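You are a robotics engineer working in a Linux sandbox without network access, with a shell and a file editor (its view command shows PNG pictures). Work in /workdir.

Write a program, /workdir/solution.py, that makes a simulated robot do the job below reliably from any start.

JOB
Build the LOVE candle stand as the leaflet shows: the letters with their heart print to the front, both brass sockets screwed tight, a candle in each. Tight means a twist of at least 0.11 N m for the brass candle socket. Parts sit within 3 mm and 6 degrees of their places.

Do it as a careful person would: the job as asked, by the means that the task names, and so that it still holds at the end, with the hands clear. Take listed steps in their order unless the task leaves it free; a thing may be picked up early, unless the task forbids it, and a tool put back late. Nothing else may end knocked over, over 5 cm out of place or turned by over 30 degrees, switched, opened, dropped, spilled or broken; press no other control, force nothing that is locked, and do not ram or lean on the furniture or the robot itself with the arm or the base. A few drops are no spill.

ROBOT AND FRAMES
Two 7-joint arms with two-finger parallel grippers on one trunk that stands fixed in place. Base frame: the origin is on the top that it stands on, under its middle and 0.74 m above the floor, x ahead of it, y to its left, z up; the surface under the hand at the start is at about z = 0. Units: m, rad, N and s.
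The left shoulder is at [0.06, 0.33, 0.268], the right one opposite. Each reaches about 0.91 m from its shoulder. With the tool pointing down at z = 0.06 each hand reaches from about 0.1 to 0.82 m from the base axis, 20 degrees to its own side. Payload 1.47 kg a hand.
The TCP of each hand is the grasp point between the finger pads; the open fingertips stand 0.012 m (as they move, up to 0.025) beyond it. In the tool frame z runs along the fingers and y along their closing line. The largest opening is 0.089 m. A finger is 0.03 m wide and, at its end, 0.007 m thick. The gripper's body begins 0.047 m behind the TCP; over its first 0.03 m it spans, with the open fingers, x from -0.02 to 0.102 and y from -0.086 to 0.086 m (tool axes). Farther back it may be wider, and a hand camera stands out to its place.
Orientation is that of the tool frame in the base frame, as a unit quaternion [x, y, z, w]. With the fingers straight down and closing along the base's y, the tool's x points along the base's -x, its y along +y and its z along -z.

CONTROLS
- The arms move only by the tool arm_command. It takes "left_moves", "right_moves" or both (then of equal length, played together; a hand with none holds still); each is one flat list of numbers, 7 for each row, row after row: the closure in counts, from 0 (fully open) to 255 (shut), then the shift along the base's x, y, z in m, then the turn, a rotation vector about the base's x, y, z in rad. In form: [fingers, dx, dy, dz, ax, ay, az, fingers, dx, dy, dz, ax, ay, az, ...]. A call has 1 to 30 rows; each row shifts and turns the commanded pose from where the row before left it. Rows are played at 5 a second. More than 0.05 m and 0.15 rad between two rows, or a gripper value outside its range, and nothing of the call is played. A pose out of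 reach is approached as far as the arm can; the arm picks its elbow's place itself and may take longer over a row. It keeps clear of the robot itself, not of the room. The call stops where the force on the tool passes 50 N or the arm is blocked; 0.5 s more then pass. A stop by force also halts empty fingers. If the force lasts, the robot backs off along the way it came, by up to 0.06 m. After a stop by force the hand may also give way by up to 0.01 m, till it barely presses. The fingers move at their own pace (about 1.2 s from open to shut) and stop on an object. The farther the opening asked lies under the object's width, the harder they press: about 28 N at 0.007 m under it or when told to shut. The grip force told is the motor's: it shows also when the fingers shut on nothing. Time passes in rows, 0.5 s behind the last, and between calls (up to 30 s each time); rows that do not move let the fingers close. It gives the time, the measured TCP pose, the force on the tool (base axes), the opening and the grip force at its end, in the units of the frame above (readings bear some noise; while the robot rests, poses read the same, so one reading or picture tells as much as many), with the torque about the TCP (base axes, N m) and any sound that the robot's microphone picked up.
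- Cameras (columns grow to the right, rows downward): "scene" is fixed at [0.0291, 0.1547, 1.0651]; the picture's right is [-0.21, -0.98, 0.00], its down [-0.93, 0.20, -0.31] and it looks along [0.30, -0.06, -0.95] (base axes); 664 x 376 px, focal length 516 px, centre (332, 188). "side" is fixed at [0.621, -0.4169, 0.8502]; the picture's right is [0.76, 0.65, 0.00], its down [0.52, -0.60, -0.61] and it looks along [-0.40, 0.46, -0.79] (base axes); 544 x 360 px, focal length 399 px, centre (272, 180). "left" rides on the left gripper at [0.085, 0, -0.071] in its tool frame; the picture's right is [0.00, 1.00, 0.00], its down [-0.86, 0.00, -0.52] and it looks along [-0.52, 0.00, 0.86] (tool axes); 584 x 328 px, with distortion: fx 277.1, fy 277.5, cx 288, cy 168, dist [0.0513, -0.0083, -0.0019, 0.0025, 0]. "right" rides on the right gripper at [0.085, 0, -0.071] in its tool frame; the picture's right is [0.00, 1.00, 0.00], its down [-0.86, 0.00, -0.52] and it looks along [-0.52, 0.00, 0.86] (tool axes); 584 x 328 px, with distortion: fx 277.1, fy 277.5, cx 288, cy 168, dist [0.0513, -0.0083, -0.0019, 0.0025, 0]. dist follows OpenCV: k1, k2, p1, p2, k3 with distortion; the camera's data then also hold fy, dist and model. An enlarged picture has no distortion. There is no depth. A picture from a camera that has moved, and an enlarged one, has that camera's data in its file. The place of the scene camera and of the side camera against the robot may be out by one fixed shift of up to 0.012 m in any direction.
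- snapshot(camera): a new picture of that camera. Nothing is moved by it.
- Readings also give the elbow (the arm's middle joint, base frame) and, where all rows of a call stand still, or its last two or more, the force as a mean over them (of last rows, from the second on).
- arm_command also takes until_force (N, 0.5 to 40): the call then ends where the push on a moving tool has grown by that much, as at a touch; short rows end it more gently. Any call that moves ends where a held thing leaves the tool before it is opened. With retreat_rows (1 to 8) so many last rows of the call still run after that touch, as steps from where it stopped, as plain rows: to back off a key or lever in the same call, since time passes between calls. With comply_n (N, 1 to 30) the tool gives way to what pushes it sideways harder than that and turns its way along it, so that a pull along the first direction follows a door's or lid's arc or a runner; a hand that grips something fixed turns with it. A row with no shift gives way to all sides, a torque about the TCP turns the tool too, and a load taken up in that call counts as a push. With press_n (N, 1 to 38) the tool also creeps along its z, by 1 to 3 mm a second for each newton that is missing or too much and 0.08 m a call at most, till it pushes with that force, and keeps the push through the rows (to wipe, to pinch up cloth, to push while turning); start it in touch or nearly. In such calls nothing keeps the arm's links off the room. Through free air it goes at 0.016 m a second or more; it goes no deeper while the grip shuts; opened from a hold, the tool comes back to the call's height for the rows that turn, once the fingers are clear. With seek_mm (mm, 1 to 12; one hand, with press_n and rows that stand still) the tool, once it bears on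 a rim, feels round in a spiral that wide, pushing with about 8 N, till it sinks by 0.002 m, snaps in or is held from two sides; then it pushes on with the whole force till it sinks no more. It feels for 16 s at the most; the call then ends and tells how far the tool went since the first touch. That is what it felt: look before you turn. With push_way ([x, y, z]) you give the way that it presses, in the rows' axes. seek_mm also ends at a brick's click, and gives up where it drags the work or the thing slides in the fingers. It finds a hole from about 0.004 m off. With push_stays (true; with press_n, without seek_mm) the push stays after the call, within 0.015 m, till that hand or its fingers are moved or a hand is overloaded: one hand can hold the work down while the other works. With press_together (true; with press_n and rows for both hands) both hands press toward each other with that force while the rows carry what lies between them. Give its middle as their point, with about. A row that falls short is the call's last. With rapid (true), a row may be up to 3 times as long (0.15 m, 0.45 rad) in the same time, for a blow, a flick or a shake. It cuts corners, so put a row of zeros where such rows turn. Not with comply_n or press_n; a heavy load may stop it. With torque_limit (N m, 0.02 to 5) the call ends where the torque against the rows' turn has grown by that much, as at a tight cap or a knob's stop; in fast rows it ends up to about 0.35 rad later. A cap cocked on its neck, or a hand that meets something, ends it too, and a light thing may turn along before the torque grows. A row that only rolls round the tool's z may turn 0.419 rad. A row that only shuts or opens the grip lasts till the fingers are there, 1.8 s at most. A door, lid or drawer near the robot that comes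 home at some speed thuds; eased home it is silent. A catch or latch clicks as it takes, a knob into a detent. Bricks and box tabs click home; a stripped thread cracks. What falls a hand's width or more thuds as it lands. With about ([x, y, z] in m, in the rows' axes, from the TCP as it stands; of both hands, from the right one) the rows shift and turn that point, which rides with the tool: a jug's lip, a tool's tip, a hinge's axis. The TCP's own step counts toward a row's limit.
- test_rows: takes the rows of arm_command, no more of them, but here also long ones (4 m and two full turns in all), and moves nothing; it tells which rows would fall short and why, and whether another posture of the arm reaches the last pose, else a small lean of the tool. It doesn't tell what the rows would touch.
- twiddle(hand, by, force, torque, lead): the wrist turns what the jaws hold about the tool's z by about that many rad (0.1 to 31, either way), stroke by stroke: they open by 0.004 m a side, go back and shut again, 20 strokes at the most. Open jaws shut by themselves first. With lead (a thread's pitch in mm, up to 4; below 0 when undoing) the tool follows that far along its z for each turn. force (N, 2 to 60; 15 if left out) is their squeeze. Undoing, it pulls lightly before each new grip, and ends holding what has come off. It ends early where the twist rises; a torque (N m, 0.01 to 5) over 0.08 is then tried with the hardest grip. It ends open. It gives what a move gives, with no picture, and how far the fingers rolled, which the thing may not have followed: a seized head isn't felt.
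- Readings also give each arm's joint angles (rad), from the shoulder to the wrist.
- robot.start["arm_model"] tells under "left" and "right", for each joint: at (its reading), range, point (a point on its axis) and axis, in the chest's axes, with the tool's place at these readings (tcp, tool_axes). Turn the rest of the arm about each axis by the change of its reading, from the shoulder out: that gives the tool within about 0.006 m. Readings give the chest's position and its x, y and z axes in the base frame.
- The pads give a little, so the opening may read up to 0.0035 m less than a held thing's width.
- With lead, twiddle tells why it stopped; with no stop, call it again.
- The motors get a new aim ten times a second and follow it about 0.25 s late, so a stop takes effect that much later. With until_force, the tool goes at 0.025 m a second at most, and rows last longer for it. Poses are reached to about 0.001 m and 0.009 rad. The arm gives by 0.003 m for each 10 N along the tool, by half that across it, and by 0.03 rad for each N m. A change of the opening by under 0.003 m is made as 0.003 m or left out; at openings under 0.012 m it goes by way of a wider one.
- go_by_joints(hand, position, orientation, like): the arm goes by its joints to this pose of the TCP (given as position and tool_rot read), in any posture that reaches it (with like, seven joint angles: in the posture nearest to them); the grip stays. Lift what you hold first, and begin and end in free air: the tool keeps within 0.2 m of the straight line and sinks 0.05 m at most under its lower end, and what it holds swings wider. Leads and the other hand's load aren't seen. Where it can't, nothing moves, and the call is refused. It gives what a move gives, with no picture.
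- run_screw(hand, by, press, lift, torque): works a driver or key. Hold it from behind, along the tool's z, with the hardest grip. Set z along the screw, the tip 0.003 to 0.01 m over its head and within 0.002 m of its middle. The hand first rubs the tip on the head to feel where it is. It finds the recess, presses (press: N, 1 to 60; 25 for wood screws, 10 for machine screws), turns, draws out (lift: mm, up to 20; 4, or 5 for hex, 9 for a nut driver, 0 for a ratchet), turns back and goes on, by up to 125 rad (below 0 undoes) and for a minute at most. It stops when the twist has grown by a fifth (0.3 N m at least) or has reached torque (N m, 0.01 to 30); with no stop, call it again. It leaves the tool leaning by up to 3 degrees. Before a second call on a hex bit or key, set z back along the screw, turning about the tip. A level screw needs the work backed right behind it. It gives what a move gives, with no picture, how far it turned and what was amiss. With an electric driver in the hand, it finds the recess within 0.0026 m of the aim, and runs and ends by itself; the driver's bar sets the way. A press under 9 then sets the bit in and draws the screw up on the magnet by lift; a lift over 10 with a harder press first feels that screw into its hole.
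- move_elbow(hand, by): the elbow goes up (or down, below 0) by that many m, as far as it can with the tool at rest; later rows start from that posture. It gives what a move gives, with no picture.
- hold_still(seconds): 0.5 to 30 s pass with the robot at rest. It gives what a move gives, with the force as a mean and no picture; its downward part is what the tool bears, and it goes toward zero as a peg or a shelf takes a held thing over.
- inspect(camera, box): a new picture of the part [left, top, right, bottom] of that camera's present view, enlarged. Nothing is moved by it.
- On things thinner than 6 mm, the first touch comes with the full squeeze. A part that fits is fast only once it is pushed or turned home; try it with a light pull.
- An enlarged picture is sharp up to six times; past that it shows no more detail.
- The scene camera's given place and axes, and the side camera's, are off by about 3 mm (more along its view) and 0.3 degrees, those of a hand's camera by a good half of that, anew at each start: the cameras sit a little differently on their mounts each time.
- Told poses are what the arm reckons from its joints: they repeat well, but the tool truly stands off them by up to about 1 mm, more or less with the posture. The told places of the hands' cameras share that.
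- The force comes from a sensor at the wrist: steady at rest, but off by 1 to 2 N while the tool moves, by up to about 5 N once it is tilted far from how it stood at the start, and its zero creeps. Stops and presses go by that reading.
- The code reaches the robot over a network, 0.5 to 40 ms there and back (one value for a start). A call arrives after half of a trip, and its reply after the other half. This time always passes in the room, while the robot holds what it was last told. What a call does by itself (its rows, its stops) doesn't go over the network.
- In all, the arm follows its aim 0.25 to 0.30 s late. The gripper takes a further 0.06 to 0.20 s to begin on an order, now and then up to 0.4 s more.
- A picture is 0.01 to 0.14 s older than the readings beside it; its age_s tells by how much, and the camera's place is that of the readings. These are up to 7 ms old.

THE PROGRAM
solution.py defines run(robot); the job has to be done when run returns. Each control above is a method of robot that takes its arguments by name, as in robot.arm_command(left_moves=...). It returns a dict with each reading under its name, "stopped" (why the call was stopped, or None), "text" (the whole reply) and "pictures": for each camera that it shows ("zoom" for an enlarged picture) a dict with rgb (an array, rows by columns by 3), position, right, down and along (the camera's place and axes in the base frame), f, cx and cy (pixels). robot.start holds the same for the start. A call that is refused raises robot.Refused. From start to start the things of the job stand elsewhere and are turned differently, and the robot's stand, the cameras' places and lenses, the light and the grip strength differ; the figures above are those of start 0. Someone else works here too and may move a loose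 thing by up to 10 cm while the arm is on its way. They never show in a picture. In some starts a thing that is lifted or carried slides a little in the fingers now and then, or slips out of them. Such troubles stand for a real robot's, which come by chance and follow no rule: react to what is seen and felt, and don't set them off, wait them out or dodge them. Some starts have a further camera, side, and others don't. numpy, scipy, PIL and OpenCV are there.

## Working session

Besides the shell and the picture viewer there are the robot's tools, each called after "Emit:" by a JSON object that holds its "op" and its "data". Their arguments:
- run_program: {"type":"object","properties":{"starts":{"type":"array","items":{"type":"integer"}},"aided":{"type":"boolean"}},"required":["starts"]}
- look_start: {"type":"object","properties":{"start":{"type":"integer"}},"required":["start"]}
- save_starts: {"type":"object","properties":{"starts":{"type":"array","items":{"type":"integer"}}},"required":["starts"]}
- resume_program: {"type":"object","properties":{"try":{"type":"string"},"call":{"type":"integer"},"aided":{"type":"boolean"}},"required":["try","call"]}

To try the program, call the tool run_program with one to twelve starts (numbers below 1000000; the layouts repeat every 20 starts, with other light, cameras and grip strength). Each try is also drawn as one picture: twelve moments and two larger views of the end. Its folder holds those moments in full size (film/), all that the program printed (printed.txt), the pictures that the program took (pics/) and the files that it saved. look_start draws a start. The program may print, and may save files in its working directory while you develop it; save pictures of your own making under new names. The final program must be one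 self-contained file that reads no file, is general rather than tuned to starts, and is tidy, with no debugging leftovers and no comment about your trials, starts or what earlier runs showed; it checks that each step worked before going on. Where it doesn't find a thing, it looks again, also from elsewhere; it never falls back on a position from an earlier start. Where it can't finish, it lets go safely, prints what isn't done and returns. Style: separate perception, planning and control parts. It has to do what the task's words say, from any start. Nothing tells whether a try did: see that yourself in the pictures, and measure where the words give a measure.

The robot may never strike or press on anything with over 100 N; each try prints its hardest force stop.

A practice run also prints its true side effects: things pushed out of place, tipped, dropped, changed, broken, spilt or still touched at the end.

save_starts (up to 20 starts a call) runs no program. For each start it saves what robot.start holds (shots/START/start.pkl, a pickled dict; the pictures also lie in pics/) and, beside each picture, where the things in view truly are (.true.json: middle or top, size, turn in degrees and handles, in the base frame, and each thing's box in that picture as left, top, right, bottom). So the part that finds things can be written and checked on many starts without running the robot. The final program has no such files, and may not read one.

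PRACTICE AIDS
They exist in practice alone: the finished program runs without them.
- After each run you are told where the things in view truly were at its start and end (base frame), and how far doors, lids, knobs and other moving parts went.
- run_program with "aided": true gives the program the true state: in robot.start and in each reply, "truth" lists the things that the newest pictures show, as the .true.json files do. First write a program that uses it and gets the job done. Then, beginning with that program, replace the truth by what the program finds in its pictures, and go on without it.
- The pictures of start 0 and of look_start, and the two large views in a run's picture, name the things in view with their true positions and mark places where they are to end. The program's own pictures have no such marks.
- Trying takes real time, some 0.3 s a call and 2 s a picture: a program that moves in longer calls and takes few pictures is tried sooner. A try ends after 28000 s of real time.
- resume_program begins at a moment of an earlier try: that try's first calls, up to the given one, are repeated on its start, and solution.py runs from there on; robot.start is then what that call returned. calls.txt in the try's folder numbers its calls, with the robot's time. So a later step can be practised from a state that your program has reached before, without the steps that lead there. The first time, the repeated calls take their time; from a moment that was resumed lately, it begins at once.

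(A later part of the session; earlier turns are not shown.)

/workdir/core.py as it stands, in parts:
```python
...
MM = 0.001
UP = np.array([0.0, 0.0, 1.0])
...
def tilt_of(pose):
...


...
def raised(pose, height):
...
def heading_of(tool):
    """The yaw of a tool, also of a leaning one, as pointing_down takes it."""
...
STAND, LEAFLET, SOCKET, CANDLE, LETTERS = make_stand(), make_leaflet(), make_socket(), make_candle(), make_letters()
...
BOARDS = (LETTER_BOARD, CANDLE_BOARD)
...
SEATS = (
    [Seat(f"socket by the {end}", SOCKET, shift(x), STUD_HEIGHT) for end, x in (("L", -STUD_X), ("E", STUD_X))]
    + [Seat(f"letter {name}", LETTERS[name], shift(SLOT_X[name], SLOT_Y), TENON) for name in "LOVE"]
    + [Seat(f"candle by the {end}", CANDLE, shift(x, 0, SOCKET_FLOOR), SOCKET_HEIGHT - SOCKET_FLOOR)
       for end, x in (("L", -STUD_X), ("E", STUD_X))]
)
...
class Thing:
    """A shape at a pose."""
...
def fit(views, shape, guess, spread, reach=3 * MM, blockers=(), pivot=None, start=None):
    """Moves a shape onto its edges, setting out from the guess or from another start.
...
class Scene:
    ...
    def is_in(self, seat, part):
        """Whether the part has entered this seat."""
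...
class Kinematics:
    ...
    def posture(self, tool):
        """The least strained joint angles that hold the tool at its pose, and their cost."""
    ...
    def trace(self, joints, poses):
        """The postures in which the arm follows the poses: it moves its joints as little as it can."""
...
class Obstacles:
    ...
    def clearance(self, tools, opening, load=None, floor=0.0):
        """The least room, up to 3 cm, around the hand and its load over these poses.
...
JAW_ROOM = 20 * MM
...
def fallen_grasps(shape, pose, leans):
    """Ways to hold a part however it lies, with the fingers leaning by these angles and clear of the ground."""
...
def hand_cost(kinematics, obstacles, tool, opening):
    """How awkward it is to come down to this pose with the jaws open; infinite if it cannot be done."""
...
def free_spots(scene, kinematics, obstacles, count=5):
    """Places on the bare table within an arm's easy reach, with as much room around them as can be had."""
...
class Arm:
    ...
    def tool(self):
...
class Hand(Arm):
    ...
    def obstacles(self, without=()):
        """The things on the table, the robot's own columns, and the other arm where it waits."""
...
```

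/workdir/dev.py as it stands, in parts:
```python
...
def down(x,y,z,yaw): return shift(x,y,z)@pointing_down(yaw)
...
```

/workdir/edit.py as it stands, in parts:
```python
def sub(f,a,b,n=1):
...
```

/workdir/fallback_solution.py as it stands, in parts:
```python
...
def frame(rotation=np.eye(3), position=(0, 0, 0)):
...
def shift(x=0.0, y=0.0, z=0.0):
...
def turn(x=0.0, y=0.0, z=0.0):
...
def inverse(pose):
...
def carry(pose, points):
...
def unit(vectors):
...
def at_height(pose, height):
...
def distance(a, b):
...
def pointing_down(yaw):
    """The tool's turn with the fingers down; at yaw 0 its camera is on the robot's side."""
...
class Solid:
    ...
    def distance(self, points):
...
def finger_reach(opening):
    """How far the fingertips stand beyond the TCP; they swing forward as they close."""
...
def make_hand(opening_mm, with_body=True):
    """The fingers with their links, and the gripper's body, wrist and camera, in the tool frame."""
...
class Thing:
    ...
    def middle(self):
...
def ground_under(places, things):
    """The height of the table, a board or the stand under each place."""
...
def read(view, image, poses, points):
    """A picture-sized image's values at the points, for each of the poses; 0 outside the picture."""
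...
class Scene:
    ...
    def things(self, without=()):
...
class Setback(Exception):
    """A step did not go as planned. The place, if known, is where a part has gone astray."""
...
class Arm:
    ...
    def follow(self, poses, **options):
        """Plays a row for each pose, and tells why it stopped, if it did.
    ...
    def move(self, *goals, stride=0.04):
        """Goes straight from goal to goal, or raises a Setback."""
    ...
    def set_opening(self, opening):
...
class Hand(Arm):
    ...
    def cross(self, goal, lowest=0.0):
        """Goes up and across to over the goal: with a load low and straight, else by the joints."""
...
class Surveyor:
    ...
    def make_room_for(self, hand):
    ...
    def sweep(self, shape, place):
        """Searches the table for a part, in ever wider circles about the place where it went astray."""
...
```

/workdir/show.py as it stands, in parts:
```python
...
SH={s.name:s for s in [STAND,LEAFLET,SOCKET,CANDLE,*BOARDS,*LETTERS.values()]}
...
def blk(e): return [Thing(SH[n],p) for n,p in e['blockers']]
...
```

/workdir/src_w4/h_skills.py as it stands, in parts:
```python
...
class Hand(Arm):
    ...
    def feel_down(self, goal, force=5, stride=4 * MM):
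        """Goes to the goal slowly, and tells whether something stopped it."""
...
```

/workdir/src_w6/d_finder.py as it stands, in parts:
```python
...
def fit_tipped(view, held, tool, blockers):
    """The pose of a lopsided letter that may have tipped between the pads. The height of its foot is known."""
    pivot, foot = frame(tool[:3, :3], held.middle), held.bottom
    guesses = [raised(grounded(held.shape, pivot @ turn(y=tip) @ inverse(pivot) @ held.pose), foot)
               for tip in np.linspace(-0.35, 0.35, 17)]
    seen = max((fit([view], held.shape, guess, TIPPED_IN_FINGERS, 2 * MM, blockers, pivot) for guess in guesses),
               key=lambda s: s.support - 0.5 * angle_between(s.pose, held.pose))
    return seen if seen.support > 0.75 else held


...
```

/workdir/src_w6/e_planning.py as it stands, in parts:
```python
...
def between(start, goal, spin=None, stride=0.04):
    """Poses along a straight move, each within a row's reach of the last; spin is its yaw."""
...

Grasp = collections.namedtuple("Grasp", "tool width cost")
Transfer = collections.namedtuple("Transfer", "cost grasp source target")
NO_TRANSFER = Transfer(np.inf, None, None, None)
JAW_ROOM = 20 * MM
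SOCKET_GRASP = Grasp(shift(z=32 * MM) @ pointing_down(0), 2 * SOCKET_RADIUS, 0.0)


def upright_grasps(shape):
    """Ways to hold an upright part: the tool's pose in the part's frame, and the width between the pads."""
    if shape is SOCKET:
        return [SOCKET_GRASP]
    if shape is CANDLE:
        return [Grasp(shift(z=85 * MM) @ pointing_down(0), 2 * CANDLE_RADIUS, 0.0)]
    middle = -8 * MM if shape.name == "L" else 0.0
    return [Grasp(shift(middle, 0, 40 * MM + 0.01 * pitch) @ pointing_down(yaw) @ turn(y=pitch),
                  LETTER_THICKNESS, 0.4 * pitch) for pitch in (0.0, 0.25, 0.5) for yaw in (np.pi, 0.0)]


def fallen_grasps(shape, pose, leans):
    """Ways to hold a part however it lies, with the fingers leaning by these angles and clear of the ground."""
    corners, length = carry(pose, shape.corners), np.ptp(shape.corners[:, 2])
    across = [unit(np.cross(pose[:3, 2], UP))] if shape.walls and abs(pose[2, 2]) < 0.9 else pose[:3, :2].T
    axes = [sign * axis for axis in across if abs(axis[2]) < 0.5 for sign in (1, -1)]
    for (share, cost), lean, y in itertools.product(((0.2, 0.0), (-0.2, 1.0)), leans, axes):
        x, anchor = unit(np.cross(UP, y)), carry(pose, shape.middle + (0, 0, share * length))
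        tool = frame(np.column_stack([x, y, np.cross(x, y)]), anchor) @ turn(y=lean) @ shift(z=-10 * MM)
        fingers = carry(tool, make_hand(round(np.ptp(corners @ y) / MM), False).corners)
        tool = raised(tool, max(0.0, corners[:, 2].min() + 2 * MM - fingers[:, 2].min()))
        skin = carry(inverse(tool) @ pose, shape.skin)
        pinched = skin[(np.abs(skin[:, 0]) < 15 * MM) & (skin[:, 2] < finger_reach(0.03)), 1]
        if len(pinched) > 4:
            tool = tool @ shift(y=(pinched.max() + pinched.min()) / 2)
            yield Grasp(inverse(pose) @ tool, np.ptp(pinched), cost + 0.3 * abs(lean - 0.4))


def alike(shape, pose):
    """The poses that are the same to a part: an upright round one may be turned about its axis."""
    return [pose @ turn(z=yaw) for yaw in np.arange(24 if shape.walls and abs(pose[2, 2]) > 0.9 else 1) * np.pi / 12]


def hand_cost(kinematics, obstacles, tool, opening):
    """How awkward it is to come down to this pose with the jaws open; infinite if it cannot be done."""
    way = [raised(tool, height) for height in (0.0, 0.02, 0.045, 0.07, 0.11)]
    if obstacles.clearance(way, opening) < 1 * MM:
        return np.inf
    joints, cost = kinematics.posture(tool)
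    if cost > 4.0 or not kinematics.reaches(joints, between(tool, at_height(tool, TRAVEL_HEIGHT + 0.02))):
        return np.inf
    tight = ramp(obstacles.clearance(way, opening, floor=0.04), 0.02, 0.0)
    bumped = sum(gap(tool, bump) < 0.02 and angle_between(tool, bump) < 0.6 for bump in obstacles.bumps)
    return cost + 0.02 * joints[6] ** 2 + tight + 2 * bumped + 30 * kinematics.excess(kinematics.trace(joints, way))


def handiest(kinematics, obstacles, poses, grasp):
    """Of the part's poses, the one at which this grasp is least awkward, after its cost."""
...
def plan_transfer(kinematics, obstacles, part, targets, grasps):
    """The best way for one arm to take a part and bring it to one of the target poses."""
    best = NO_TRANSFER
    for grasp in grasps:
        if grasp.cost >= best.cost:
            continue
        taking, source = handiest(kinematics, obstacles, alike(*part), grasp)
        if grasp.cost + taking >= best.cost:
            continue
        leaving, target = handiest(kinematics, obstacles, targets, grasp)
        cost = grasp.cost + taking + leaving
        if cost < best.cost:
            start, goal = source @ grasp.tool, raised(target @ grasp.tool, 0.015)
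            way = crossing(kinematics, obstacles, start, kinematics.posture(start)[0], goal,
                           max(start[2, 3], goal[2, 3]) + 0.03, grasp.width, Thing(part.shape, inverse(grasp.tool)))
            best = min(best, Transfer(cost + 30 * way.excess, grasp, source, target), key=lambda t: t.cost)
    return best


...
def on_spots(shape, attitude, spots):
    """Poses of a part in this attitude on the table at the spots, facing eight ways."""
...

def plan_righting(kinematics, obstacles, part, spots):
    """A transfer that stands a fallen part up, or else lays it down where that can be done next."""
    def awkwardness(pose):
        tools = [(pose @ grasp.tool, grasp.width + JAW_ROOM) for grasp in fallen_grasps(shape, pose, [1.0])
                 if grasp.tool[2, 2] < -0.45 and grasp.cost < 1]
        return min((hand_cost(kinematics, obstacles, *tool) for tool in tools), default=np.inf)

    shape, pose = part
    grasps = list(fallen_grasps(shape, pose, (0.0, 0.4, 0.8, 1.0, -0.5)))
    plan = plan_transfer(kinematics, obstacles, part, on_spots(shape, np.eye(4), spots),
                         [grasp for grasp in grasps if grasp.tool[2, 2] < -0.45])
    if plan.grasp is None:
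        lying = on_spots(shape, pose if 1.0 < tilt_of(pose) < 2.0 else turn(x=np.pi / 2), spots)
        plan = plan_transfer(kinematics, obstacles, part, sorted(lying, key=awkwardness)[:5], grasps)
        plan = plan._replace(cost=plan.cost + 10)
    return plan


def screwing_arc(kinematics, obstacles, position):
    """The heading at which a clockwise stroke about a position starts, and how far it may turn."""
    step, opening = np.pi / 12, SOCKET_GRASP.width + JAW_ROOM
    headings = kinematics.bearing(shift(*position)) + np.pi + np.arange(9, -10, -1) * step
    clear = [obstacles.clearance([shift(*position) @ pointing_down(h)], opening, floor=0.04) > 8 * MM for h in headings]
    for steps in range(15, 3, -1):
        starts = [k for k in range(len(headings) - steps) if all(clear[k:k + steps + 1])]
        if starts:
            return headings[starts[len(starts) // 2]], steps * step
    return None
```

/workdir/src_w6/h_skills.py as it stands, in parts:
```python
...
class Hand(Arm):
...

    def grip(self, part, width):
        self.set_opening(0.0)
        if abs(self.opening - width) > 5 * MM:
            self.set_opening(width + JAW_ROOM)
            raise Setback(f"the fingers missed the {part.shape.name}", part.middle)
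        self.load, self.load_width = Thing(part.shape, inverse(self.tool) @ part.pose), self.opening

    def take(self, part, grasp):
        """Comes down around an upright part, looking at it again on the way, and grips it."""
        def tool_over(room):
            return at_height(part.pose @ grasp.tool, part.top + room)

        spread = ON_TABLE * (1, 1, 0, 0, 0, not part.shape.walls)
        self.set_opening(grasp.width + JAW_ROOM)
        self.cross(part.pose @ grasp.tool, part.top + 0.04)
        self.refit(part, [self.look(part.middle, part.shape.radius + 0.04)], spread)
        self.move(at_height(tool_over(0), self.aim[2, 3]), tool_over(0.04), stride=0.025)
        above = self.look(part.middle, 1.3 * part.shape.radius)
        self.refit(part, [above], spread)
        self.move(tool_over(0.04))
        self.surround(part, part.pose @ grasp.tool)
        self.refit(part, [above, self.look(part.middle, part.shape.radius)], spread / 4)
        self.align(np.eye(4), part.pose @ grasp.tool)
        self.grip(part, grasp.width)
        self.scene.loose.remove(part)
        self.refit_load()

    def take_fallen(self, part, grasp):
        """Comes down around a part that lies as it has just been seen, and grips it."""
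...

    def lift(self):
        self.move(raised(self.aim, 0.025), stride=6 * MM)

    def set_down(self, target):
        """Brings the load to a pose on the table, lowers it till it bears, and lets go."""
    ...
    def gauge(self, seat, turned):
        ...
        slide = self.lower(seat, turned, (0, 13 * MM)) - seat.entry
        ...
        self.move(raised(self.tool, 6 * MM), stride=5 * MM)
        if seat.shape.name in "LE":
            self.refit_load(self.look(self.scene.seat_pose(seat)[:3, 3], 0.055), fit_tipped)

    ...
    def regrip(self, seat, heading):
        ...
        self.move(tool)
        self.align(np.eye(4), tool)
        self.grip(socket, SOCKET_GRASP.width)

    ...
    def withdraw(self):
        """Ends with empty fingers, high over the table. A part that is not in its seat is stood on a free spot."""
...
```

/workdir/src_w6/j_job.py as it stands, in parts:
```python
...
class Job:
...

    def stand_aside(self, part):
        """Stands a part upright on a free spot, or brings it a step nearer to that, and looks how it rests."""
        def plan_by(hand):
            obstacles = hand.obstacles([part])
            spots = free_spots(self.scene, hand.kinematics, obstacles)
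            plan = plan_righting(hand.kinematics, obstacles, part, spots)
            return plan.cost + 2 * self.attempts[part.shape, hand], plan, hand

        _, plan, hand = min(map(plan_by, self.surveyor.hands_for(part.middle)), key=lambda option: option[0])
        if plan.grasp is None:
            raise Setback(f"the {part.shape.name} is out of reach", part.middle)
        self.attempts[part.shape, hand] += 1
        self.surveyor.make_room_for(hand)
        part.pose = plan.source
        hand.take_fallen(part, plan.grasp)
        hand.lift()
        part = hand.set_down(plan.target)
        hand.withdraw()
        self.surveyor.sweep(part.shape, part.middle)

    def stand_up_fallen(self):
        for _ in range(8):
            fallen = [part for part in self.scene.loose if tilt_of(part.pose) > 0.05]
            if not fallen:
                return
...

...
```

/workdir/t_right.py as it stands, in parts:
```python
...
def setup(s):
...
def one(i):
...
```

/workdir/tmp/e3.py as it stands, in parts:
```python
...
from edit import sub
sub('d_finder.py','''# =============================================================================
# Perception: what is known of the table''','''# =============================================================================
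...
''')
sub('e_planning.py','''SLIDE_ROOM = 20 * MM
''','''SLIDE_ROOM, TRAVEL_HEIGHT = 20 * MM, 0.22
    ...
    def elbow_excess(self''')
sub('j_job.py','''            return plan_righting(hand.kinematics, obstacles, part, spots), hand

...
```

```bash
cd /workdir && cat t_right.py dev.py edit.py; sed -n 1,60p t_why.py
```

```text
from data import *
import sys,time
from multiprocessing import Pool
def setup(s):
    d=pickle.load(open(f'/workdir/shots/{s}/start.pkl','rb'))
    class R: start=d; Refused=KeyError
    job=Job(R); sc=job.scene; T=true(s)
    sc.stand=Thing(STAND,T['stand'][0]); sc.fixtures=[Thing(SH[k],T[k][0]) for k in ('leaflet','candle board','letter board')]
    sc.loose=[Thing(SH[k],p) for k in T if k in('L','O','V','E','socket','candle') for p in T[k]]
    left=job.hands[0].kinematics; left.elbow_room=max(left.elbow_room,sc.far_corner()[1]-0.13)
    return job
def one(i):
    rng=np.random.default_rng(i); s=rng.integers(20); job=setup(s); sc=job.scene
    k=rng.integers(8)
    for seat in SEATS[:k+1]:
        part=[p for p in sc.loose if p.shape is seat.shape][0]; src=part.middle; sc.loose.remove(part)
        if seat is not SEATS[k]: sc.filled.append(seat)
    shape=SEATS[k].shape; rests=fallen_rests(shape); rests=rests+[r for r in rests if abs(r[2,1])>0.9]*2
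    while True:
        c=src+(sc.seat_pose(seat)[:3,3]-src)*rng.random()+rng.normal(size=3)*0.05
        pl=np.array([[c[0],c[1],0,rng.random()*6.28]]); pl[:,2]=ground_under(pl,sc.things())
        part=Thing(shape,spread_over(shape,rests[rng.integers(len(rests))],pl)[0])
        P=carry(part.pose,shape.skin)
        if all(min(so.distance(carry(inverse(p),P)).min() for so in sh.solids)>-1e-4 for sh,p in sc.things()): break
    o=f'{i} lay{s} {shape.name} {part.middle.round(2)} t{np.degrees(tilt_of(part.pose)):.0f}'; t=time.time()
    for step in range(4):
        opts=[]
        for h in job.surveyor.hands_for(part.middle):
            ob=h.obstacles(); opts.append((plan_righting(h.kinematics,ob,part,free_spots(sc,h.kinematics,ob)),h))
        pl,h=min(opts,key=lambda o:o[0].cost)
        if pl.grasp is None: o+=' | NONE'; break
        o+=f' | {h.side[0]} c{pl.cost:.1f} lean{np.pi-tilt_of(pl.source@pl.grasp.tool):.1f} w{pl.grasp.width*1e3:.0f} ->{pl.target[:2,3].round(2)} t{np.degrees(tilt_of(pl.target)):.0f}'
        part=Thing(shape,pl.target)
        if tilt_of(part.pose)<0.05:
            p2=job.plan_for(seat,part); o+=f' | fill {p2[1].side[0]} {p2[0].cost:.1f}'; break
    return o+f' {time.time()-t:.0f}s'
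if __name__=='__main__':
    np.set_printoptions(precision=2)
    with Pool(2) as p:
        for o in p.imap(one,range(int(sys.argv[1]),int(sys.argv[2]))): print(o,flush=True)
import pickle
from core import *
np.set_printoptions(precision=4,suppress=True,linewidth=200)
MOUNT=frame(np.column_stack([[0,1,0],[-0.8564,0,-0.5163],[-0.5163,0,0.8564]]),[0.085,0,-0.071])
class Dev:
    def __init__(s,robot):
        s.r=robot; s.s=robot.start; s.grip={'left':0,'right':0}; s.n=0; s.fix={'left':np.eye(4),'right':np.eye(4)}
    def tool(s,h): return frame(Rotation.from_quat(s.s[h+'_tool_rot']).as_matrix(),s.s[h+'_position'])
    def rows(s,h,T,step=0.04,via=None):
        T0=s.tool(h); d=T[:3,3]-T0[:3,3]; rv=rotvec(T@inverse(T0)) if via is None else np.array(via)
        n=int(max(1,np.ceil(np.linalg.norm(d)/step),np.ceil(np.linalg.norm(rv)/0.14)))
        return [float(x) for _ in range(n) for x in [s.grip[h],*(d/n),*(rv/n)]]
    def cmd(s,h,rows,**k):
        s.s=s.r.arm_command(**{h+'_moves':[float(x) for x in rows]},**k)
        if s.s['stopped']: print('STOP',s.s['stopped'])
        return s.s
    def go(s,h,T,step=0.04,via=None,hold=1,**k):
        return s.cmd(h,s.rows(h,T,step,via)+[s.grip[h],0,0,0,0,0,0]*hold,**k)
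    def fingers(s,h,c,n=2):
        s.grip[h]=c; return s.cmd(h,[c,0,0,0,0,0,0]*n)
    def brief(s,h,tag=''):
        x=s.s; print(tag,'t',x['time_s'],x[h+'_position'],x[h+'_tool_rot'],'F',x[h+'_ft_force'],'T',x[h+'_torque'],'w',x[h+'_width'],x[h+'_gripper_force'],'j7',x[h+'_joint angles'][6],x['stopped'])
        for l in x['text'].split('\n'):
            if not (l.startswith(('left_','right_','chest','time_s')) or 'allow a turn' in l): print('    |',l)
    def shot(s,cam,box=None,tag=''):
        r=s.r.snapshot(camera=cam) if box is None else s.r.inspect(camera=cam,box=[int(b) for b in box])
        p=r['pictures'][cam if box is None else 'zoom']
        pickle.dump(dict(pic=p,state={k:v for k,v in s.s.items() if k!='pictures'},truth=r.get('truth'),cam=cam,fix=s.fix.get(cam)),open(f'shot_{s.n:03d}_{tag}.pkl','wb')); s.n+=1
        s.truth=r.get('truth')
        if cam in s.fix: return View(p,s.fix[cam],[(make_hand(round(1000*s.s[cam+"_width"]),False),s.tool(cam))])
        return View(p)
    def things(s,name,T=None):
        return [t for t in (T or s.r.start['truth']) if name in t['name']]
    def zoom(s,h,X,half,tag=''):
        q=carry(inverse(s.tool(h)@MOUNT),X); u=288+277*q[0]/q[2]; v=168+277*q[1]/q[2]; hh=half*277/q[2]; W,H=584,328
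        return s.shot(h,[max(0,u-hh*W/H),max(0,v-hh),min(W,u+hh*W/H),min(H,v+hh)],tag)
def down(x,y,z,yaw): return shift(x,y,z)@pointing_down(yaw)
def aim(X,yaw,dist,tilt=0):
    R=pointing_down(yaw)@turn(y=tilt); C=R@MOUNT
    return shift(*(np.array(X)-dist*C[:3,2]-C[:3,3]))@R
def desc(T): return f'{T[:3,3]*1000} yaw {np.degrees(yaw_of(T)):.2f} tilt {np.degrees(tilt_of(T)):.2f}'
def draw(view,items,scale=1):
    im=cv2.resize(view.rgb,None,fx=scale,fy=scale,interpolation=cv2.INTER_CUBIC)[:,:,::-1].copy()
    for shape,pose in items:
        if shape.name=="hand":
            for so in shape.solids: cv2.polylines(im,[cv2.convexHull((view.project(carry(pose,so.corners))*scale).astype(np.int32))],True,(255,255,0),1)
            continue
        m=EdgeMatches(view,shape,pose,0.5*MM)
        if not len(m.points): continue
        for p,ok in zip(view.project(carry(pose,m.points)),m.supported(pose)):
            cv2.circle(im,tuple(np.round(((p+.5)*scale-.5)*16).astype(int)),12,(0,255,0) if ok else (255,0,255),-1,cv2.LINE_AA,4)
    return im
def grid(ims,cols,out):
    h=max(i.shape[0] for i in ims); w=max(i.shape[1] for i in ims); L=[]
    for i in ims:
        c=np.zeros((h,w,3),np.uint8); c[:i.shape[0],:i.shape[1]]=i; L.append(c)
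    while len(L)%cols: L.append(L[0]*0)
    cv2.imwrite(out,np.vstack([np.hstack(L[i:i+cols]) for i in range(0,len(L),cols)]))
def load(run,tag=''):
    import glob
    return [pickle.load(open(f,'rb')) for f in sorted(glob.glob(f'/workdir/runs/{run}*/**/shot_*{tag}.pkl',recursive=True))]
def toolof(s,h=None):
    h=h or s['cam']; return frame(Rotation.from_quat(s['state'][h+'_tool_rot']).as_matrix(),s['state'][h+'_position'])
def viewof(s):
    if s['cam'] in('left','right'): return View(s['pic'],s['fix'],[(make_hand(round(1000*s["state"][s["cam"]+"_width"]),False),toolof(s))])
    return View(s['pic'])
def sub(f,a,b,n=1):
    f='/workdir/src/'+f if '/' not in f else f
    s=open(f).read(); assert s.count(a)>=1,(f,a); assert n==0 or s.count(a)==1,(f,'many',a); open(f,'w').write(s.replace(a,b))
from t_right import *
import core
np.set_printoptions(precision=2,suppress=True,linewidth=200)
s=int(sys.argv[1]); name=sys.argv[2]
job=setup(s); sc=job.scene
for seat in SEATS:
    part=[p for p in sc.loose if p.shape is seat.shape][0]
    if seat.shape.name==name: break
    sc.loose.remove(part); sc.filled.append(seat)
print('stand',sc.stand.pose[:3,3],np.degrees(yaw_of(sc.stand.pose)),'part',part.pose[:3,3],np.degrees(yaw_of(part.pose)))
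middle=-8*MM if name=='L' else 0
for h in job.hands:
  K=h.kinematics; ob=h.obstacles([part])
  for pitch in (-0.7,-0.5,-0.25,0,0.25,0.5,0.7,0.9):
    for yaw in (np.pi,0):
        g=Grasp(shift(middle,0,40*MM+0.01*abs(pitch))@pointing_down(yaw)@turn(y=pitch),LETTER_THICKNESS,0)
        o=f'{h.side[0]} p{pitch} y{yaw:.0f}'
        for T in (part.pose@g.tool, sc.seat_pose(seat)@g.tool):
            q,c=K.posture(T); way=[raised(T,z) for z in (0,0.02,0.045,0.07)]
            o+=f' | h{np.degrees(heading_of(T)):.0f} c{c:.1f} cl{ob.clearance(way,g.width+JAW_ROOM)*1e3:.0f} {q} e{K.forward(q)[1][3]}'
        print(o)
```

```bash
cd /workdir && cat > t_case.py <<'E'
"""rebuilds the scene of a recorded run at the last fit of a shape"""
from t_right import *
from show import trace, blk, SH as SH2
import core
np.set_printoptions(precision=2,suppress=True,linewidth=200)
def case(run,name,k=-1):
    V,L=trace(run); job=setup(int(run.split('start')[1])%20); sc=job.scene
    e=[e for e in L if e['kind']=='fit' and e['shape']==name and tilt_of(e['pose'])>0.3][k]
    B=blk(e); sc.stand=[t for t in B if t.shape is STAND][0]; sc.fixtures=[t for t in B if t.shape in BOARDS+(LEAFLET,)]
    sc.loose=[t for t in B if t is not sc.stand and t not in sc.fixtures]; sc.filled=[]
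    for seat in SEATS:
        for t in list(sc.loose):
            if sc.is_in(seat,t): sc.loose.remove(t); sc.filled.append(seat)
    return job,Thing(SH2[name],e['pose'])
if __name__=='__main__':
  for run,name in (('029_start150','E'),('029_start129','O'),('029_start163','socket')):
    job,part=case(run,name); print(run,part.middle,np.degrees(tilt_of(part.pose)),part.pose[:3,2])
    for h in job.hands:
        ob=h.obstacles(); print(' ',h.side,np.round(free_spots(job.scene,h.kinematics,ob),2).tolist())
        for g in fallen_grasps(*part,(0.0,0.4,0.8,1.0,-0.5)):
            T=part.pose@g.tool; way=[raised(T,z) for z in (0,0.02,0.045,0.07,0.11)]
            c=ob.clearance(way,g.width+JAW_ROOM); c2=ob.clearance(way,g.width+0.008)
            if max(c,c2)>-0.004: print(f'    c{g.cost:.1f} w{g.width*1e3:.0f} h{np.degrees(heading_of(T)):.0f} lean{np.pi-tilt_of(T):.2f} zz{g.tool[2,2]:.2f} cl{c*1e3:.0f} {c2*1e3:.0f} post{h.kinematics.posture(T)[1]:.1f} cost{hand_cost(h.kinematics,ob,T,g.width+JAW_ROOM):.1f}')
E
OMP_NUM_THREADS=1 python t_case.py
```

```text
029_start150 [0.4  0.09 0.02] 109.40230650338695 [ 0.93 -0.12 -0.33]
  left [[0.16, 0.01], [0.14, 0.09], [0.14, -0.07], [0.5, 0.27], [0.22, -0.05]]
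    c0.0 w48 h-8 lean0.40 zz-0.06 cl0 0 post0.0 costinf
    c1.1 w48 h172 lean0.01 zz0.33 cl-2 -2 post0.0 costinf
    c1.1 w48 h-8 lean0.01 zz0.33 cl-2 -2 post0.0 costinf
    c1.0 w48 h-8 lean0.40 zz-0.06 cl-1 -1 post0.0 costinf
  right [[0.16, 0.01], [0.14, 0.09], [0.14, -0.07], [0.2, -0.13], [0.22, -0.05]]
    c0.0 w48 h-8 lean0.40 zz-0.06 cl0 0 post0.0 costinf
    c1.1 w48 h172 lean0.01 zz0.33 cl-2 -2 post0.0 costinf
    c1.1 w48 h-8 lean0.01 zz0.33 cl-2 -2 post0.0 costinf
    c1.0 w48 h-8 lean0.40 zz-0.06 cl-1 -1 post0.0 costinf
029_start129 [0.31 0.18 0.01] 101.20679240633703 [ 0.24 -0.95 -0.19]
  left [[0.14, -0.06], [0.38, 0.12], [0.14, 0.02], [0.38, 0.04], [0.5, 0.28]]
  right [[0.14, -0.06], [0.38, 0.1], [0.14, 0.02], [0.38, 0.02], [0.4, -0.06]]
029_start163 [ 0.23 -0.09  0.01] 90.001268750005 [-0.91  0.41 -0.  ]
  left [[0.14, -0.03], [0.14, 0.07], [0.36, 0.19], [0.38, 0.05], [0.5, 0.37]]
    c0.1 w30 h-24 lean0.00 zz0.00 cl-5 -4 post0.0 costinf
    c0.1 w30 h156 lean0.00 zz0.00 cl-5 -4 post0.0 costinf
    c0.0 w30 h156 lean0.40 zz-0.39 cl-5 -3 post0.0 costinf
  right [[0.14, -0.03], [0.14, 0.07], [0.38, 0.05], [0.36, 0.13], [0.18, -0.11]]
    c0.1 w30 h-24 lean0.00 zz0.00 cl-5 -4 post0.0 costinf
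    c0.1 w30 h156 lean0.00 zz0.00 cl-5 -4 post0.0 costinf
    c0.0 w30 h156 lean0.40 zz-0.39 cl-5 -3 post0.0 costinf
```

```bash
cd /workdir && cat > tmp/e1.py <<'E'
import sys; sys.path.insert(0,'/workdir')
from edit import sub
f='e_planning.py'
sub(f,'''Grasp = collections.namedtuple("Grasp", "tool width cost")
Transfer = collections.namedtuple("Transfer", "cost grasp source target")
NO_TRANSFER = Transfer(np.inf, None, None, None)
JAW_ROOM = 20 * MM
SOCKET_GRASP''','''JAW_ROOM = 20 * MM


@dataclasses.dataclass(eq=False)
class Grasp:
    """The tool's pose in a part's frame, the part's width between the pads, and how much wider the jaws come down."""

    tool: np.ndarray
    width: float
    cost: float
    room: float = JAW_ROOM

    @property
    def opening(self):
        return self.width + self.room


Transfer = collections.namedtuple("Transfer", "cost grasp source target")
NO_TRANSFER = Transfer(np.inf, None, None, None)
SOCKET_GRASP''')
sub(f,'''    """Ways to hold an upright part: the tool's pose in the part's frame, and the width between the pads."""
''','''    """Ways to hold an upright part."""
''')
s=open('/workdir/src/'+f).read()
a=s.index('def fallen_grasps'); b=s.index('def alike')
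s=s[:a]+'''def fallen_grasps(shape, pose, leans, shares=(0.2,), rooms=(JAW_ROOM,)):
    """Ways to hold a part however it lies, clear of the ground.

    The fingers lean by these angles, and stand off the part's middle by these shares of its radius.
    """
    corners = carry(pose, shape.corners)
    across = [unit(np.cross(pose[:3, 2], UP))] if shape.walls and abs(pose[2, 2]) < 0.9 else list(pose[:3, :2].T)
    across += [pose[:3, 2]] * (shape is SOCKET)
    axes = [sign * axis for axis in across if abs(axis[2]) < 0.5 for sign in (1, -1)]
    for share, lean, y in itertools.product(shares, leans, axes):
        x = unit(np.cross(UP, y))
        along = pose[:3, 2] if abs(pose[:3, 2] @ y) < 0.5 else x
        anchor = carry(pose, shape.middle) + share * shape.radius * along
        tool = frame(np.column_stack([x, y, np.cross(x, y)]), anchor) @ turn(y=lean) @ shift(z=-10 * MM)
        fingers = carry(tool, make_hand(round(np.ptp(corners @ y) / MM), False).corners)
        tool = raised(tool, max(0.0, corners[:, 2].min() + 2 * MM - fingers[:, 2].min()))
        skin = carry(inverse(tool) @ pose, shape.skin)
        pinched = skin[(np.abs(skin[:, 0]) < 15 * MM) & (skin[:, 2] < finger_reach(0.03)), 1]
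        if len(pinched) > 4:
            tool = inverse(pose) @ tool @ shift(y=(pinched.max() + pinched.min()) / 2)
            cost = 2 * abs(share - 0.3) + 0.3 * abs(lean - 0.4)
            yield from (Grasp(tool, np.ptp(pinched), cost + (room < JAW_ROOM), room) for room in rooms)


'''+s[b:]
open('/workdir/src/'+f,'w').write(s)
E
grep -n "JAW_ROOM" src/*.py
```

```text
src/e_planning.py:208:JAW_ROOM = 20 * MM
src/e_planning.py:260:    costs = [hand_cost(kinematics, obstacles, pose @ grasp.tool, grasp.width + JAW_ROOM) for pose in poses]
src/e_planning.py:306:        tools = [(pose @ grasp.tool, grasp.width + JAW_ROOM) for grasp in fallen_grasps(shape, pose, [1.0])
src/e_planning.py:323:    step, opening = np.pi / 12, SOCKET_GRASP.width + JAW_ROOM
src/h_skills.py:85:            self.set_opening(width + JAW_ROOM)
src/h_skills.py:95:        self.set_opening(grasp.width + JAW_ROOM)
src/h_skills.py:112:        self.set_opening(grasp.width + JAW_ROOM)
src/h_skills.py:176:    def release(self, room=0.8 * JAW_ROOM):
```

```bash
cd /workdir && cat > tmp/e1.py <<'E'
import sys; sys.path.insert(0,'/workdir')
from edit import sub
f='e_planning.py'
sub(f,'''Grasp = collections.namedtuple("Grasp", "tool width cost")
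Transfer = collections.namedtuple("Transfer", "cost grasp source target")
NO_TRANSFER = Transfer(np.inf, None, None, None)
JAW_ROOM = 20 * MM
SOCKET_GRASP''','''JAW_ROOM = 20 * MM


@dataclasses.dataclass(eq=False)
class Grasp:
    """The tool's pose in a part's frame, the part's width between the pads, and how much wider the jaws come down."""

    tool: np.ndarray
    width: float
    cost: float
    room: float = JAW_ROOM

    @property
    def opening(self):
        return self.width + self.room


Transfer = collections.namedtuple("Transfer", "cost grasp source target")
Drag = collections.namedtuple("Drag", "cost start end")
NO_TRANSFER, NO_DRAG = Transfer(np.inf, None, None, None), Drag(np.inf, None, None)
SOCKET_GRASP''')
sub(f,'''    """Ways to hold an upright part: the tool's pose in the part's frame, and the width between the pads."""
''','''    """Ways to hold an upright part."""
''')
s=open('/workdir/src/'+f).read()
a=s.index('def fallen_grasps'); b=s.index('def alike')
s=s[:a]+'''def fallen_grasps(shape, pose, leans, shares=(0.2,), rooms=(JAW_ROOM,)):
    """Ways to hold a part however it lies, clear of the ground.

    The fingers lean by these angles, and stand off the part's middle by these shares of its length.
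    """
    corners, length = carry(pose, shape.corners), np.ptp(shape.corners[:, 2])
    across = [unit(np.cross(pose[:3, 2], UP))] if shape.walls and abs(pose[2, 2]) < 0.9 else list(pose[:3, :2].T)
    across += [pose[:3, 2]] * (shape is SOCKET)
    axes = [sign * axis for axis in across if abs(axis[2]) < 0.5 for sign in (1, -1)]
    for share, lean, y in itertools.product(shares, leans, axes):
        x = unit(np.cross(UP, y))
        anchor = carry(pose, shape.middle) + share * length * (pose[:3, 2] if abs(pose[:3, 2] @ y) < 0.5 else x)
        tool = frame(np.column_stack([x, y, np.cross(x, y)]), anchor) @ turn(y=lean) @ shift(z=-10 * MM)
        fingers = carry(tool, make_hand(round(np.ptp(corners @ y) / MM), False).corners)
        tool = raised(tool, max(0.0, corners[:, 2].min() + 2 * MM - fingers[:, 2].min()))
        skin = carry(inverse(tool) @ pose, shape.skin)
        near = skin[(np.abs(skin[:, 0]) < 17 * MM) & (skin[:, 2] < finger_reach(0.03))]
        pinched = near[(np.abs(near[:, 0]) < 11 * MM) & (near[:, 2] < finger_reach(0.03) - 3 * MM), 1]
        if len(pinched) > 4 and np.ptp(near[:, 1]) < np.ptp(pinched) + 4 * MM:
            tool = inverse(pose) @ tool @ shift(y=(near[:, 1].max() + near[:, 1].min()) / 2)
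            cost = 2.5 * abs(share - 0.2) + 0.3 * abs(lean - 0.4)
            yield from (Grasp(tool, np.ptp(near[:, 1]), cost + (room < JAW_ROOM), room) for room in rooms)


'''+s[b:]
a=s.index('def plan_righting'); b=s.index('def screwing_arc')
s=s[:a]+'''def plan_righting(kinematics, obstacles, part, spots):
    """A transfer that stands a fallen part up, or else lays it down where that can be done next."""
    def rights(grasp):
        return grasp.tool[2, 2] < -0.45

    def awkwardness(pose):
        return min((hand_cost(kinematics, obstacles, pose @ grasp.tool, grasp.opening)
                    for grasp in filter(rights, fallen_grasps(shape, pose, [1.0]))), default=np.inf)

    shape, pose = part
    grasps = fallen_grasps(shape, pose, np.arange(-0.6, 1.1, 0.2), (-0.4, -0.2, 0.0, 0.2, 0.4), (JAW_ROOM, 9 * MM))
    grasps = [grasp for grasp in sorted(grasps, key=lambda g: g.cost)
              if obstacles.clearance(descent(pose @ grasp.tool), grasp.opening) > 1 * MM]
    plan = plan_transfer(kinematics, obstacles, part, on_spots(shape, np.eye(4), spots),
                         list(filter(rights, grasps))[:12])
    if plan.grasp is None and grasps:
        lying = on_spots(shape, pose if 1.0 < tilt_of(pose) < 2.0 else turn(x=np.pi / 2), spots)
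        plan = plan_transfer(kinematics, obstacles, part, sorted(lying, key=awkwardness)[:8], grasps[:40])
        plan = plan._replace(cost=plan.cost + 10)
    return plan


def plan_drag(kinematics, obstacles, part):
    """Where to press the shut fingers on a part that is hemmed in, and where to draw them to make room around it."""
    def drawback(way):
        return 0.1 * np.linalg.norm(way) - min(around.query((skin + way)[:, :2])[0].min(), 0.04)

    skin, heights, floor = carry(part.pose, part.shape.skin), obstacles.points[:, 2], part.bottom + 3 * MM
    around = KDTree(obstacles.points[(heights > floor) & (heights < 0.2), :2])
    spot = skin.mean(axis=0)
    spot[2] = skin[np.linalg.norm((skin - spot)[:, :2], axis=1) < 12 * MM, 2].max()
    tools = [shift(*spot) @ pointing_down(yaw) @ turn(y=lean) @ shift(z=-finger_reach(0.0))
             for yaw in np.arange(12) * np.pi / 6 for lean in (0.0, 0.3, -0.3)]
    starts = [(hand_cost(kinematics, obstacles, tool, 0.0) + np.pi - tilt_of(tool), tool) for tool in tools]
    starts = sorted((start for start in starts if np.isfinite(start[0])), key=lambda start: start[0])
    ways = [carry(turn(z=yaw), (length, 0, 0)) for yaw in np.arange(16) * np.pi / 8 for length in (0.02, 0.04, 0.06)]
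    for way, (cost, tool) in itertools.product(sorted(ways, key=drawback), starts):
        load, path = Thing(part.shape, inverse(tool) @ part.pose), between(tool, shift(*way) @ tool, stride=0.01)
        at_first = min(0.0, obstacles.clearance([tool], 0.0, load, floor))
        if (obstacles.clearance(path, 0.0, load, floor) > at_first - 1 * MM
                and np.isfinite(hand_cost(kinematics, obstacles, path[-1], 0.0))):
            return Drag(cost + 100 * drawback(way), tool, path[-1])
    return NO_DRAG


'''+s[b:]
open('/workdir/src/'+f,'w').write(s)
sub(f,'''def hand_cost(kinematics, obstacles, tool, opening):
    """How awkward it is to come down to this pose with the jaws open; infinite if it cannot be done."""
    way = [raised(tool, height) for height in (0.0, 0.02, 0.045, 0.07, 0.11)]
''','''def descent(tool):
    return [raised(tool, height) for height in (0.0, 0.02, 0.045, 0.07, 0.11)]


def hand_cost(kinematics, obstacles, tool, opening):
    """How awkward it is to come down to this pose with the jaws open; infinite if it cannot be done."""
    way = descent(tool)
''')
sub(f,'pose @ grasp.tool, grasp.width + JAW_ROOM) for pose in poses]','pose @ grasp.tool, grasp.opening) for pose in poses]')
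sub(f,'np.pi / 12, SOCKET_GRASP.width + JAW_ROOM','np.pi / 12, SOCKET_GRASP.opening')
f='h_skills.py'
sub(f,'self.set_opening(grasp.width + JAW_ROOM)','self.set_opening(grasp.opening)',0)
sub(f,'''    def grip(self, part, width):
        self.set_opening(0.0)
        if abs(self.opening - width) > 5 * MM:
            self.set_opening(width + JAW_ROOM)
''','''    def grip(self, part, grasp):
        self.set_opening(0.0)
        if abs(self.opening - grasp.width) > 5 * MM:
            self.set_opening(grasp.opening)
''')
sub(f,'self.grip(part, grasp.width)','self.grip(part, grasp)',0)
sub(f,'self.grip(socket, SOCKET_GRASP.width)','self.grip(socket, SOCKET_GRASP)')
sub(f,'''    def lift(self):
''','''    def drag(self, part, plan):
        """Presses the shut fingers lightly on a part and draws it along. Gives its likely place then."""
        self.set_opening(0.0)
        self.cross(plan.start, plan.start[2, 3] + 0.04)
        self.move(raised(plan.start, 0.03), stride=0.025)
        if not self.feel_down(raised(plan.start, 8 * MM)):
            self.feel_down(raised(plan.start, -6 * MM), stride=1.5 * MM)
        self.scene.loose.remove(part)
        self.move(raised(self.tool, -1.5 * MM))
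        self.follow(between(self.aim, at_height(plan.end, self.aim[2, 3]), stride=4 * MM), until_force=20)
        self.move(raised(self.aim, 0.02), stride=5 * MM)
        return part.middle + (plan.end - plan.start)[:3, 3]

    def lift(self):
''')
sub(f,'''        if seat.shape.name in "LE":
''','''        if seat.shape is not CANDLE:
''')
f='d_finder.py'
sub(f,'a lopsided letter that','a letter that')
sub(f,'np.linspace(-0.35, 0.35, 17)','np.linspace(-0.24, 0.24, 13)')
f='j_job.py'
s=open('/workdir/src/'+f).read()
a=s.index('    def stand_aside'); b=s.index('    def stand_up_fallen')
s=s[:a]+'''    def stand_aside(self, part):
        """Stands a part upright on a free spot, or brings it a step nearer to that, and looks how it rests."""
        def best_of(planner):
            options = [(planner(hand.kinematics, hand.obstacles([part])), hand) for hand in self.hands]
            return min(options, key=lambda option: option[0].cost + 2 * self.attempts[part.shape, option[1]])

        plan, hand = best_of(lambda *arm: plan_righting(*arm, part, free_spots(self.scene, *arm)))
        if plan.grasp is None and tilt_of(part.pose) > 0.05:
            plan, hand = best_of(lambda *arm: plan_drag(*arm, part))
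        if not np.isfinite(plan.cost):
            raise Setback(f"the {part.shape.name} is out of reach", part.middle)
        self.attempts[part.shape, hand] += 1
        self.surveyor.make_room_for(hand)
        if isinstance(plan, Drag):
            place = hand.drag(part, plan)
        else:
            part.pose = plan.source
            hand.take_fallen(part, plan.grasp)
            hand.lift()
            place = hand.set_down(plan.target).middle
        hand.withdraw()
        self.surveyor.sweep(part.shape, place)

'''+s[b:]
open('/workdir/src/'+f,'w').write(s)
E
python tmp/e1.py && sh build.sh && cat > t_case2.py <<'E'
from t_case import *
def tell(job,part):
    for h in job.hands:
        ob=h.obstacles(); t=time.time(); pl=plan_righting(h.kinematics,ob,part,free_spots(job.scene,h.kinematics,ob))
        if pl.grasp is None: print('  ',h.side,'NONE',f'{time.time()-t:.0f}s')
        else: print('  ',h.side,f'c{pl.cost:.1f} gc{pl.grasp.cost:.1f} lean{np.pi-tilt_of(pl.source@pl.grasp.tool):.1f} w{pl.grasp.width*1e3:.0f}+{pl.grasp.room*1e3:.0f}',pl.grasp.tool[:3,3]*1e3,pl.target[:2,3],f't{np.degrees(tilt_of(pl.target)):.0f} {time.time()-t:.0f}s')
        t=time.time(); d=plan_drag(h.kinematics,ob,part)
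        print('      drag',f'{d.cost:.1f}',*(() if d.start is None else (d.start[:3,3]*1e3,(d.end-d.start)[:2,3]*1e3,f'h{np.degrees(heading_of(d.start)):.0f} lean{np.pi-tilt_of(d.start):.1f}')),f'{time.time()-t:.0f}s')
if __name__=='__main__':
  for run,name in (('029_start150','E'),('029_start129','O'),('029_start163','socket')):
    job,part=case(run,name); print(run,part.middle,np.degrees(tilt_of(part.pose)),part.pose[:3,2]); tell(job,part)
E
OMP_NUM_THREADS=1 python t_case2.py
```

```text
029_start150 [0.4  0.09 0.02] 109.40230650338695 [ 0.93 -0.12 -0.33]
   left c11.1 gc0.1 lean0.2 w48+20 [  0.   -13.43  44.48] [ 0.22 -0.08] t109 4s
      drag 0.1 [406.68  91.98  53.26] [ 0. 20.] h120 lean0.0 2s
   right c10.8 gc0.1 lean0.2 w48+20 [  0.   -13.43  44.48] [0.12 0.11] t109 4s
      drag 0.1 [406.68  91.98  53.26] [ 0. 20.] h-90 lean0.0 3s
029_start129 [0.31 0.18 0.01] 101.20679240633703 [ 0.24 -0.95 -0.19]
   left NONE 1s
      drag -2.5 [311.29 178.53  46.98] [ 42.43 -42.43] h150 lean0.0 3s
   right NONE 2s
      drag -2.4 [311.29 178.53  46.98] [ 42.43 -42.43] h-90 lean0.0 4s
029_start163 [ 0.23 -0.09  0.01] 90.001268750005 [-0.91  0.41 -0.  ]
   left c11.6 gc1.6 lean0.2 w30+9 [ 0.27 14.25 32.59] [0.4  0.05] t90 7s
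      drag -3.5 [228.32 -90.07  54.12] [-40.   0.] h90 lean0.0 3s
   right c11.7 gc1.6 lean0.2 w30+9 [ 0.27 14.25 32.59] [0.39 0.06] t90 7s
      drag -3.5 [228.32 -90.07  54.12] [-40.   0.] h-120 lean0.0 3s
```

```bash
cd /workdir && python - <<'E'
from edit import sub
sub('e_planning.py','''        lying = on_spots(shape, pose if 1.0 < tilt_of(pose) < 2.0 else turn(x=np.pi / 2), spots)
''','''        lowered = turn(*(tilt_of(pose) - np.pi / 2) * unit(np.cross(pose[:3, 2], UP))) @ pose
        lying = on_spots(shape, lowered if abs(pose[2, 2]) < 0.9 else turn(x=np.pi / 2), spots)
''')
s=open('t_right.py').read()
s=s.replace('''    o=f'{i} lay{s}''','''    free=lambda part: all(min(so.distance(carry(inverse(p),carry(part.pose,shape.skin))).min() for so in sh.solids)>-1e-4 for sh,p in sc.things()) and ground_under(part.middle[None],sc.things())[0]==pl[0,2]
    a=rng.random()*6.28
    for _ in range(60*(i%3>0)):
        nxt=Thing(shape,shift(2*MM*np.cos(a),2*MM*np.sin(a))@part.pose)
        if not free(nxt): break
        part=nxt
    o=f'{i} lay{s}''')
s=s.replace('''        if pl.grasp is None: o+=' | NONE'; break
''','''        if pl.grasp is None:
            d,h=min(((plan_drag(h.kinematics,h.obstacles(),part),h) for h in job.hands),key=lambda o:o[0].cost)
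            if d.start is None: o+=' | NONE'; break
            w=(d.end-d.start)[:3,3]; o+=f' | drag {h.side[0]} {d.cost:.1f} {(w[:2]*1e3).round()}'
            part=Thing(shape,shift(*w)@part.pose); continue
''').replace('range(4):\n        opts','range(5):\n        opts').replace("w{pl.grasp.width*1e3:.0f} ->{pl.target[:2,3].round(2)}","w{pl.grasp.width*1e3:.0f}+{pl.grasp.room*1e3:.0f}")
open('t_right.py','w').write(s)
E
sh build.sh; OMP_NUM_THREADS=1 timeout 570 python t_right.py 100 150
```

```text
100 lay15 candle [ 0.45 -0.09  0.01] t90 | r c10.5 lean0.2 w20+20 t90 | l c0.1 lean0.6 w20+20 t0 | fill l 0.1 33s
101 lay6 candle [ 0.4  -0.27  0.03] t90 | r c0.2 lean0.6 w20+20 t0 | fill r 0.3 15s
```

```bash
cd /workdir; pkill -f t_right.py; cat > tmp/p.py <<'E'
import sys; sys.path.insert(0,'/workdir')
import faulthandler; faulthandler.dump_traceback_later(70,exit=True)
from t_right import *
print(one(102))
E
OMP_NUM_THREADS=1 python tmp/p.py 2>&1 | tail -12
```

```text
Timeout (0:01:10)!
Thread 0x00007f2076abd780 (most recent call first):
  File "/workdir/core.py", line 999 in clearance
  File "/workdir/core.py", line 1126 in hand_cost
  File "/workdir/core.py", line 1138 in handiest
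  File "/workdir/core.py", line 1148 in plan_transfer
  File "/workdir/core.py", line 1199 in plan_righting
  File "/workdir/t_right.py", line 35 in one
  File "/workdir/tmp/p.py", line 4 in <module>
```

```bash
cd /workdir && python - <<'E'
from edit import sub
f='e_planning.py'
sub(f,'''def hand_cost(kinematics, obstacles, tool, opening):
    """How awkward it is to come down to this pose with the jaws open; infinite if it cannot be done."""
    way = descent(tool)
    if obstacles.clearance(way, opening) < 1 * MM:
        return np.inf
    joints, cost = kinematics.posture(tool)
''','''def has_room(obstacles, tool, opening):
    return all(obstacles.clearance([pose], opening) > 1 * MM for pose in descent(tool))


def hand_cost(kinematics, obstacles, tool, opening):
    """How awkward it is to come down to this pose with the jaws open; infinite if it cannot be done."""
    if not has_room(obstacles, tool, opening):
        return np.inf
    way, (joints, cost) = descent(tool), kinematics.posture(tool)
''')
sub(f,'''    """The best way for one arm to take a part and bring it to one of the target poses."""
    best = NO_TRANSFER
    for grasp in grasps:
        if grasp.cost >= best.cost:
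            continue
        taking, source = handiest(kinematics, obstacles, alike(*part), grasp)
''','''    """The best way for one arm to take a part and bring it to one of the target poses, by the first few grasps that fit."""
    def fits(grasp):
        return all(any(has_room(obstacles, pose @ grasp.tool, grasp.opening) for pose in poses)
                   for poses in (sources, targets))

    sources, best = alike(*part), NO_TRANSFER
    for grasp in itertools.islice(filter(fits, sorted(grasps, key=lambda g: g.cost)), 12):
        if grasp.cost >= best.cost:
            break
        taking, source = handiest(kinematics, obstacles, sources, grasp)
''')
sub(f,'''    grasps = fallen_grasps(shape, pose, np.arange(-0.6, 1.1, 0.2), (-0.4, -0.2, 0.0, 0.2, 0.4), (JAW_ROOM, 9 * MM))
    grasps = [grasp for grasp in sorted(grasps, key=lambda g: g.cost)
              if obstacles.clearance(descent(pose @ grasp.tool), grasp.opening) > 1 * MM]
    plan = plan_transfer(kinematics, obstacles, part, on_spots(shape, np.eye(4), spots),
                         list(filter(rights, grasps))[:12])
    if plan.grasp is None and grasps:
''','''    leans, shares = np.arange(-0.6, 1.1, 0.2), np.arange(-0.4, 0.5, 0.2)
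    grasps = list(fallen_grasps(shape, pose, leans, shares, (JAW_ROOM, 9 * MM)))
    plan = plan_transfer(kinematics, obstacles, part, on_spots(shape, np.eye(4), spots), filter(rights, grasps))
    if plan.grasp is None:
''')
sub(f,'[:8], grasps[:40])','[:8], grasps)')
E
sh build.sh; (OMP_NUM_THREADS=1 timeout 1500 python t_right.py 100 150 > tmp/r1.txt 2>&1 &) ; sleep 420; cat tmp/r1.txt
```

```text
100 lay15 candle [ 0.45 -0.09  0.01] t90 | r c10.5 lean0.2 w20+20 t90 | l c0.1 lean0.6 w20+20 t0 | fill l 0.1 28s
101 lay6 candle [ 0.4  -0.27  0.03] t90 | r c0.2 lean0.6 w20+20 t0 | fill r 0.3 14s
102 lay8 socket [ 0.34 -0.24  0.03] t180 | drag r -3.0 [-40.   0.] | drag r -3.5 [-8. 18.] | drag r -3.5 [-8. 18.] | drag l -3.7 [-18.   8.] | drag l -3.8 [20.  0.] 213s
103 lay11 L [0.36 0.02 0.02] t118 | l c10.1 lean0.4 w12+20 t90 | r c0.2 lean0.8 w12+20 t0 | fill r 0.1 17s
104 lay14 candle [ 0.47 -0.36  0.01] t90 | drag r -0.5 [  0. -60.] | r c10.9 lean0.0 w20+20 t90 | l c0.2 lean1.0 w20+20 t0 | fill l 1.0 56s
105 lay5 E [ 0.44 -0.04  0.01] t90 | l c10.3 lean0.0 w48+20 t90 | r c1.2 lean0.6 w40+20 t0 | fill r 0.4 59s
106 lay10 candle [ 0.42 -0.35  0.03] t90 | r c0.5 lean0.6 w20+20 t0 | fill r 0.9 27s
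107 lay2 E [0.39 0.2  0.04] t90 | l c0.9 lean0.6 w12+20 t0 | fill l 0.3 12s
108 lay0 candle [0.45 0.03 0.01] t90 | r c0.9 lean0.6 w20+20 t0 | fill l 0.2 12s
109 lay11 V [0.41 0.34 0.03] t79 | l c0.2 lean0.6 w12+20 t0 | fill l 1.5 42s
110 lay11 candle [ 0.42 -0.44  0.03] t90 | r c0.3 lean0.8 w20+20 t0 | fill r 0.9 15s
111 lay9 socket [ 0.28 -0.36  0.03] t90 | r c11.3 lean0.2 w30+20 t90 | r c0.4 lean0.6 w30+20 t0 | fill l 0.1 36s
112 lay3 socket [0.21 0.19 0.04] t90 | r c10.2 lean0.4 w30+20 t90 | r c0.8 lean1.0 w30+20 t0 | fill l 0.7 29s
113 lay5 socket [ 0.38 -0.18  0.03] t90 | l c10.2 lean0.4 w34+20 t90 | r c0.4 lean1.0 w30+20 t0 | fill r 0.6 44s
114 lay3 E [0.2  0.37 0.02] t90 | r c12.7 lean0.8 w40+20 t90 | l c6.7 lean0.6 w48+20 t0 | fill l 0.4 83s
115 lay12 E [0.27 0.29 0.02] t90 | r c0.8 lean0.6 w48+20 t0 | fill r 0.4 15s
```

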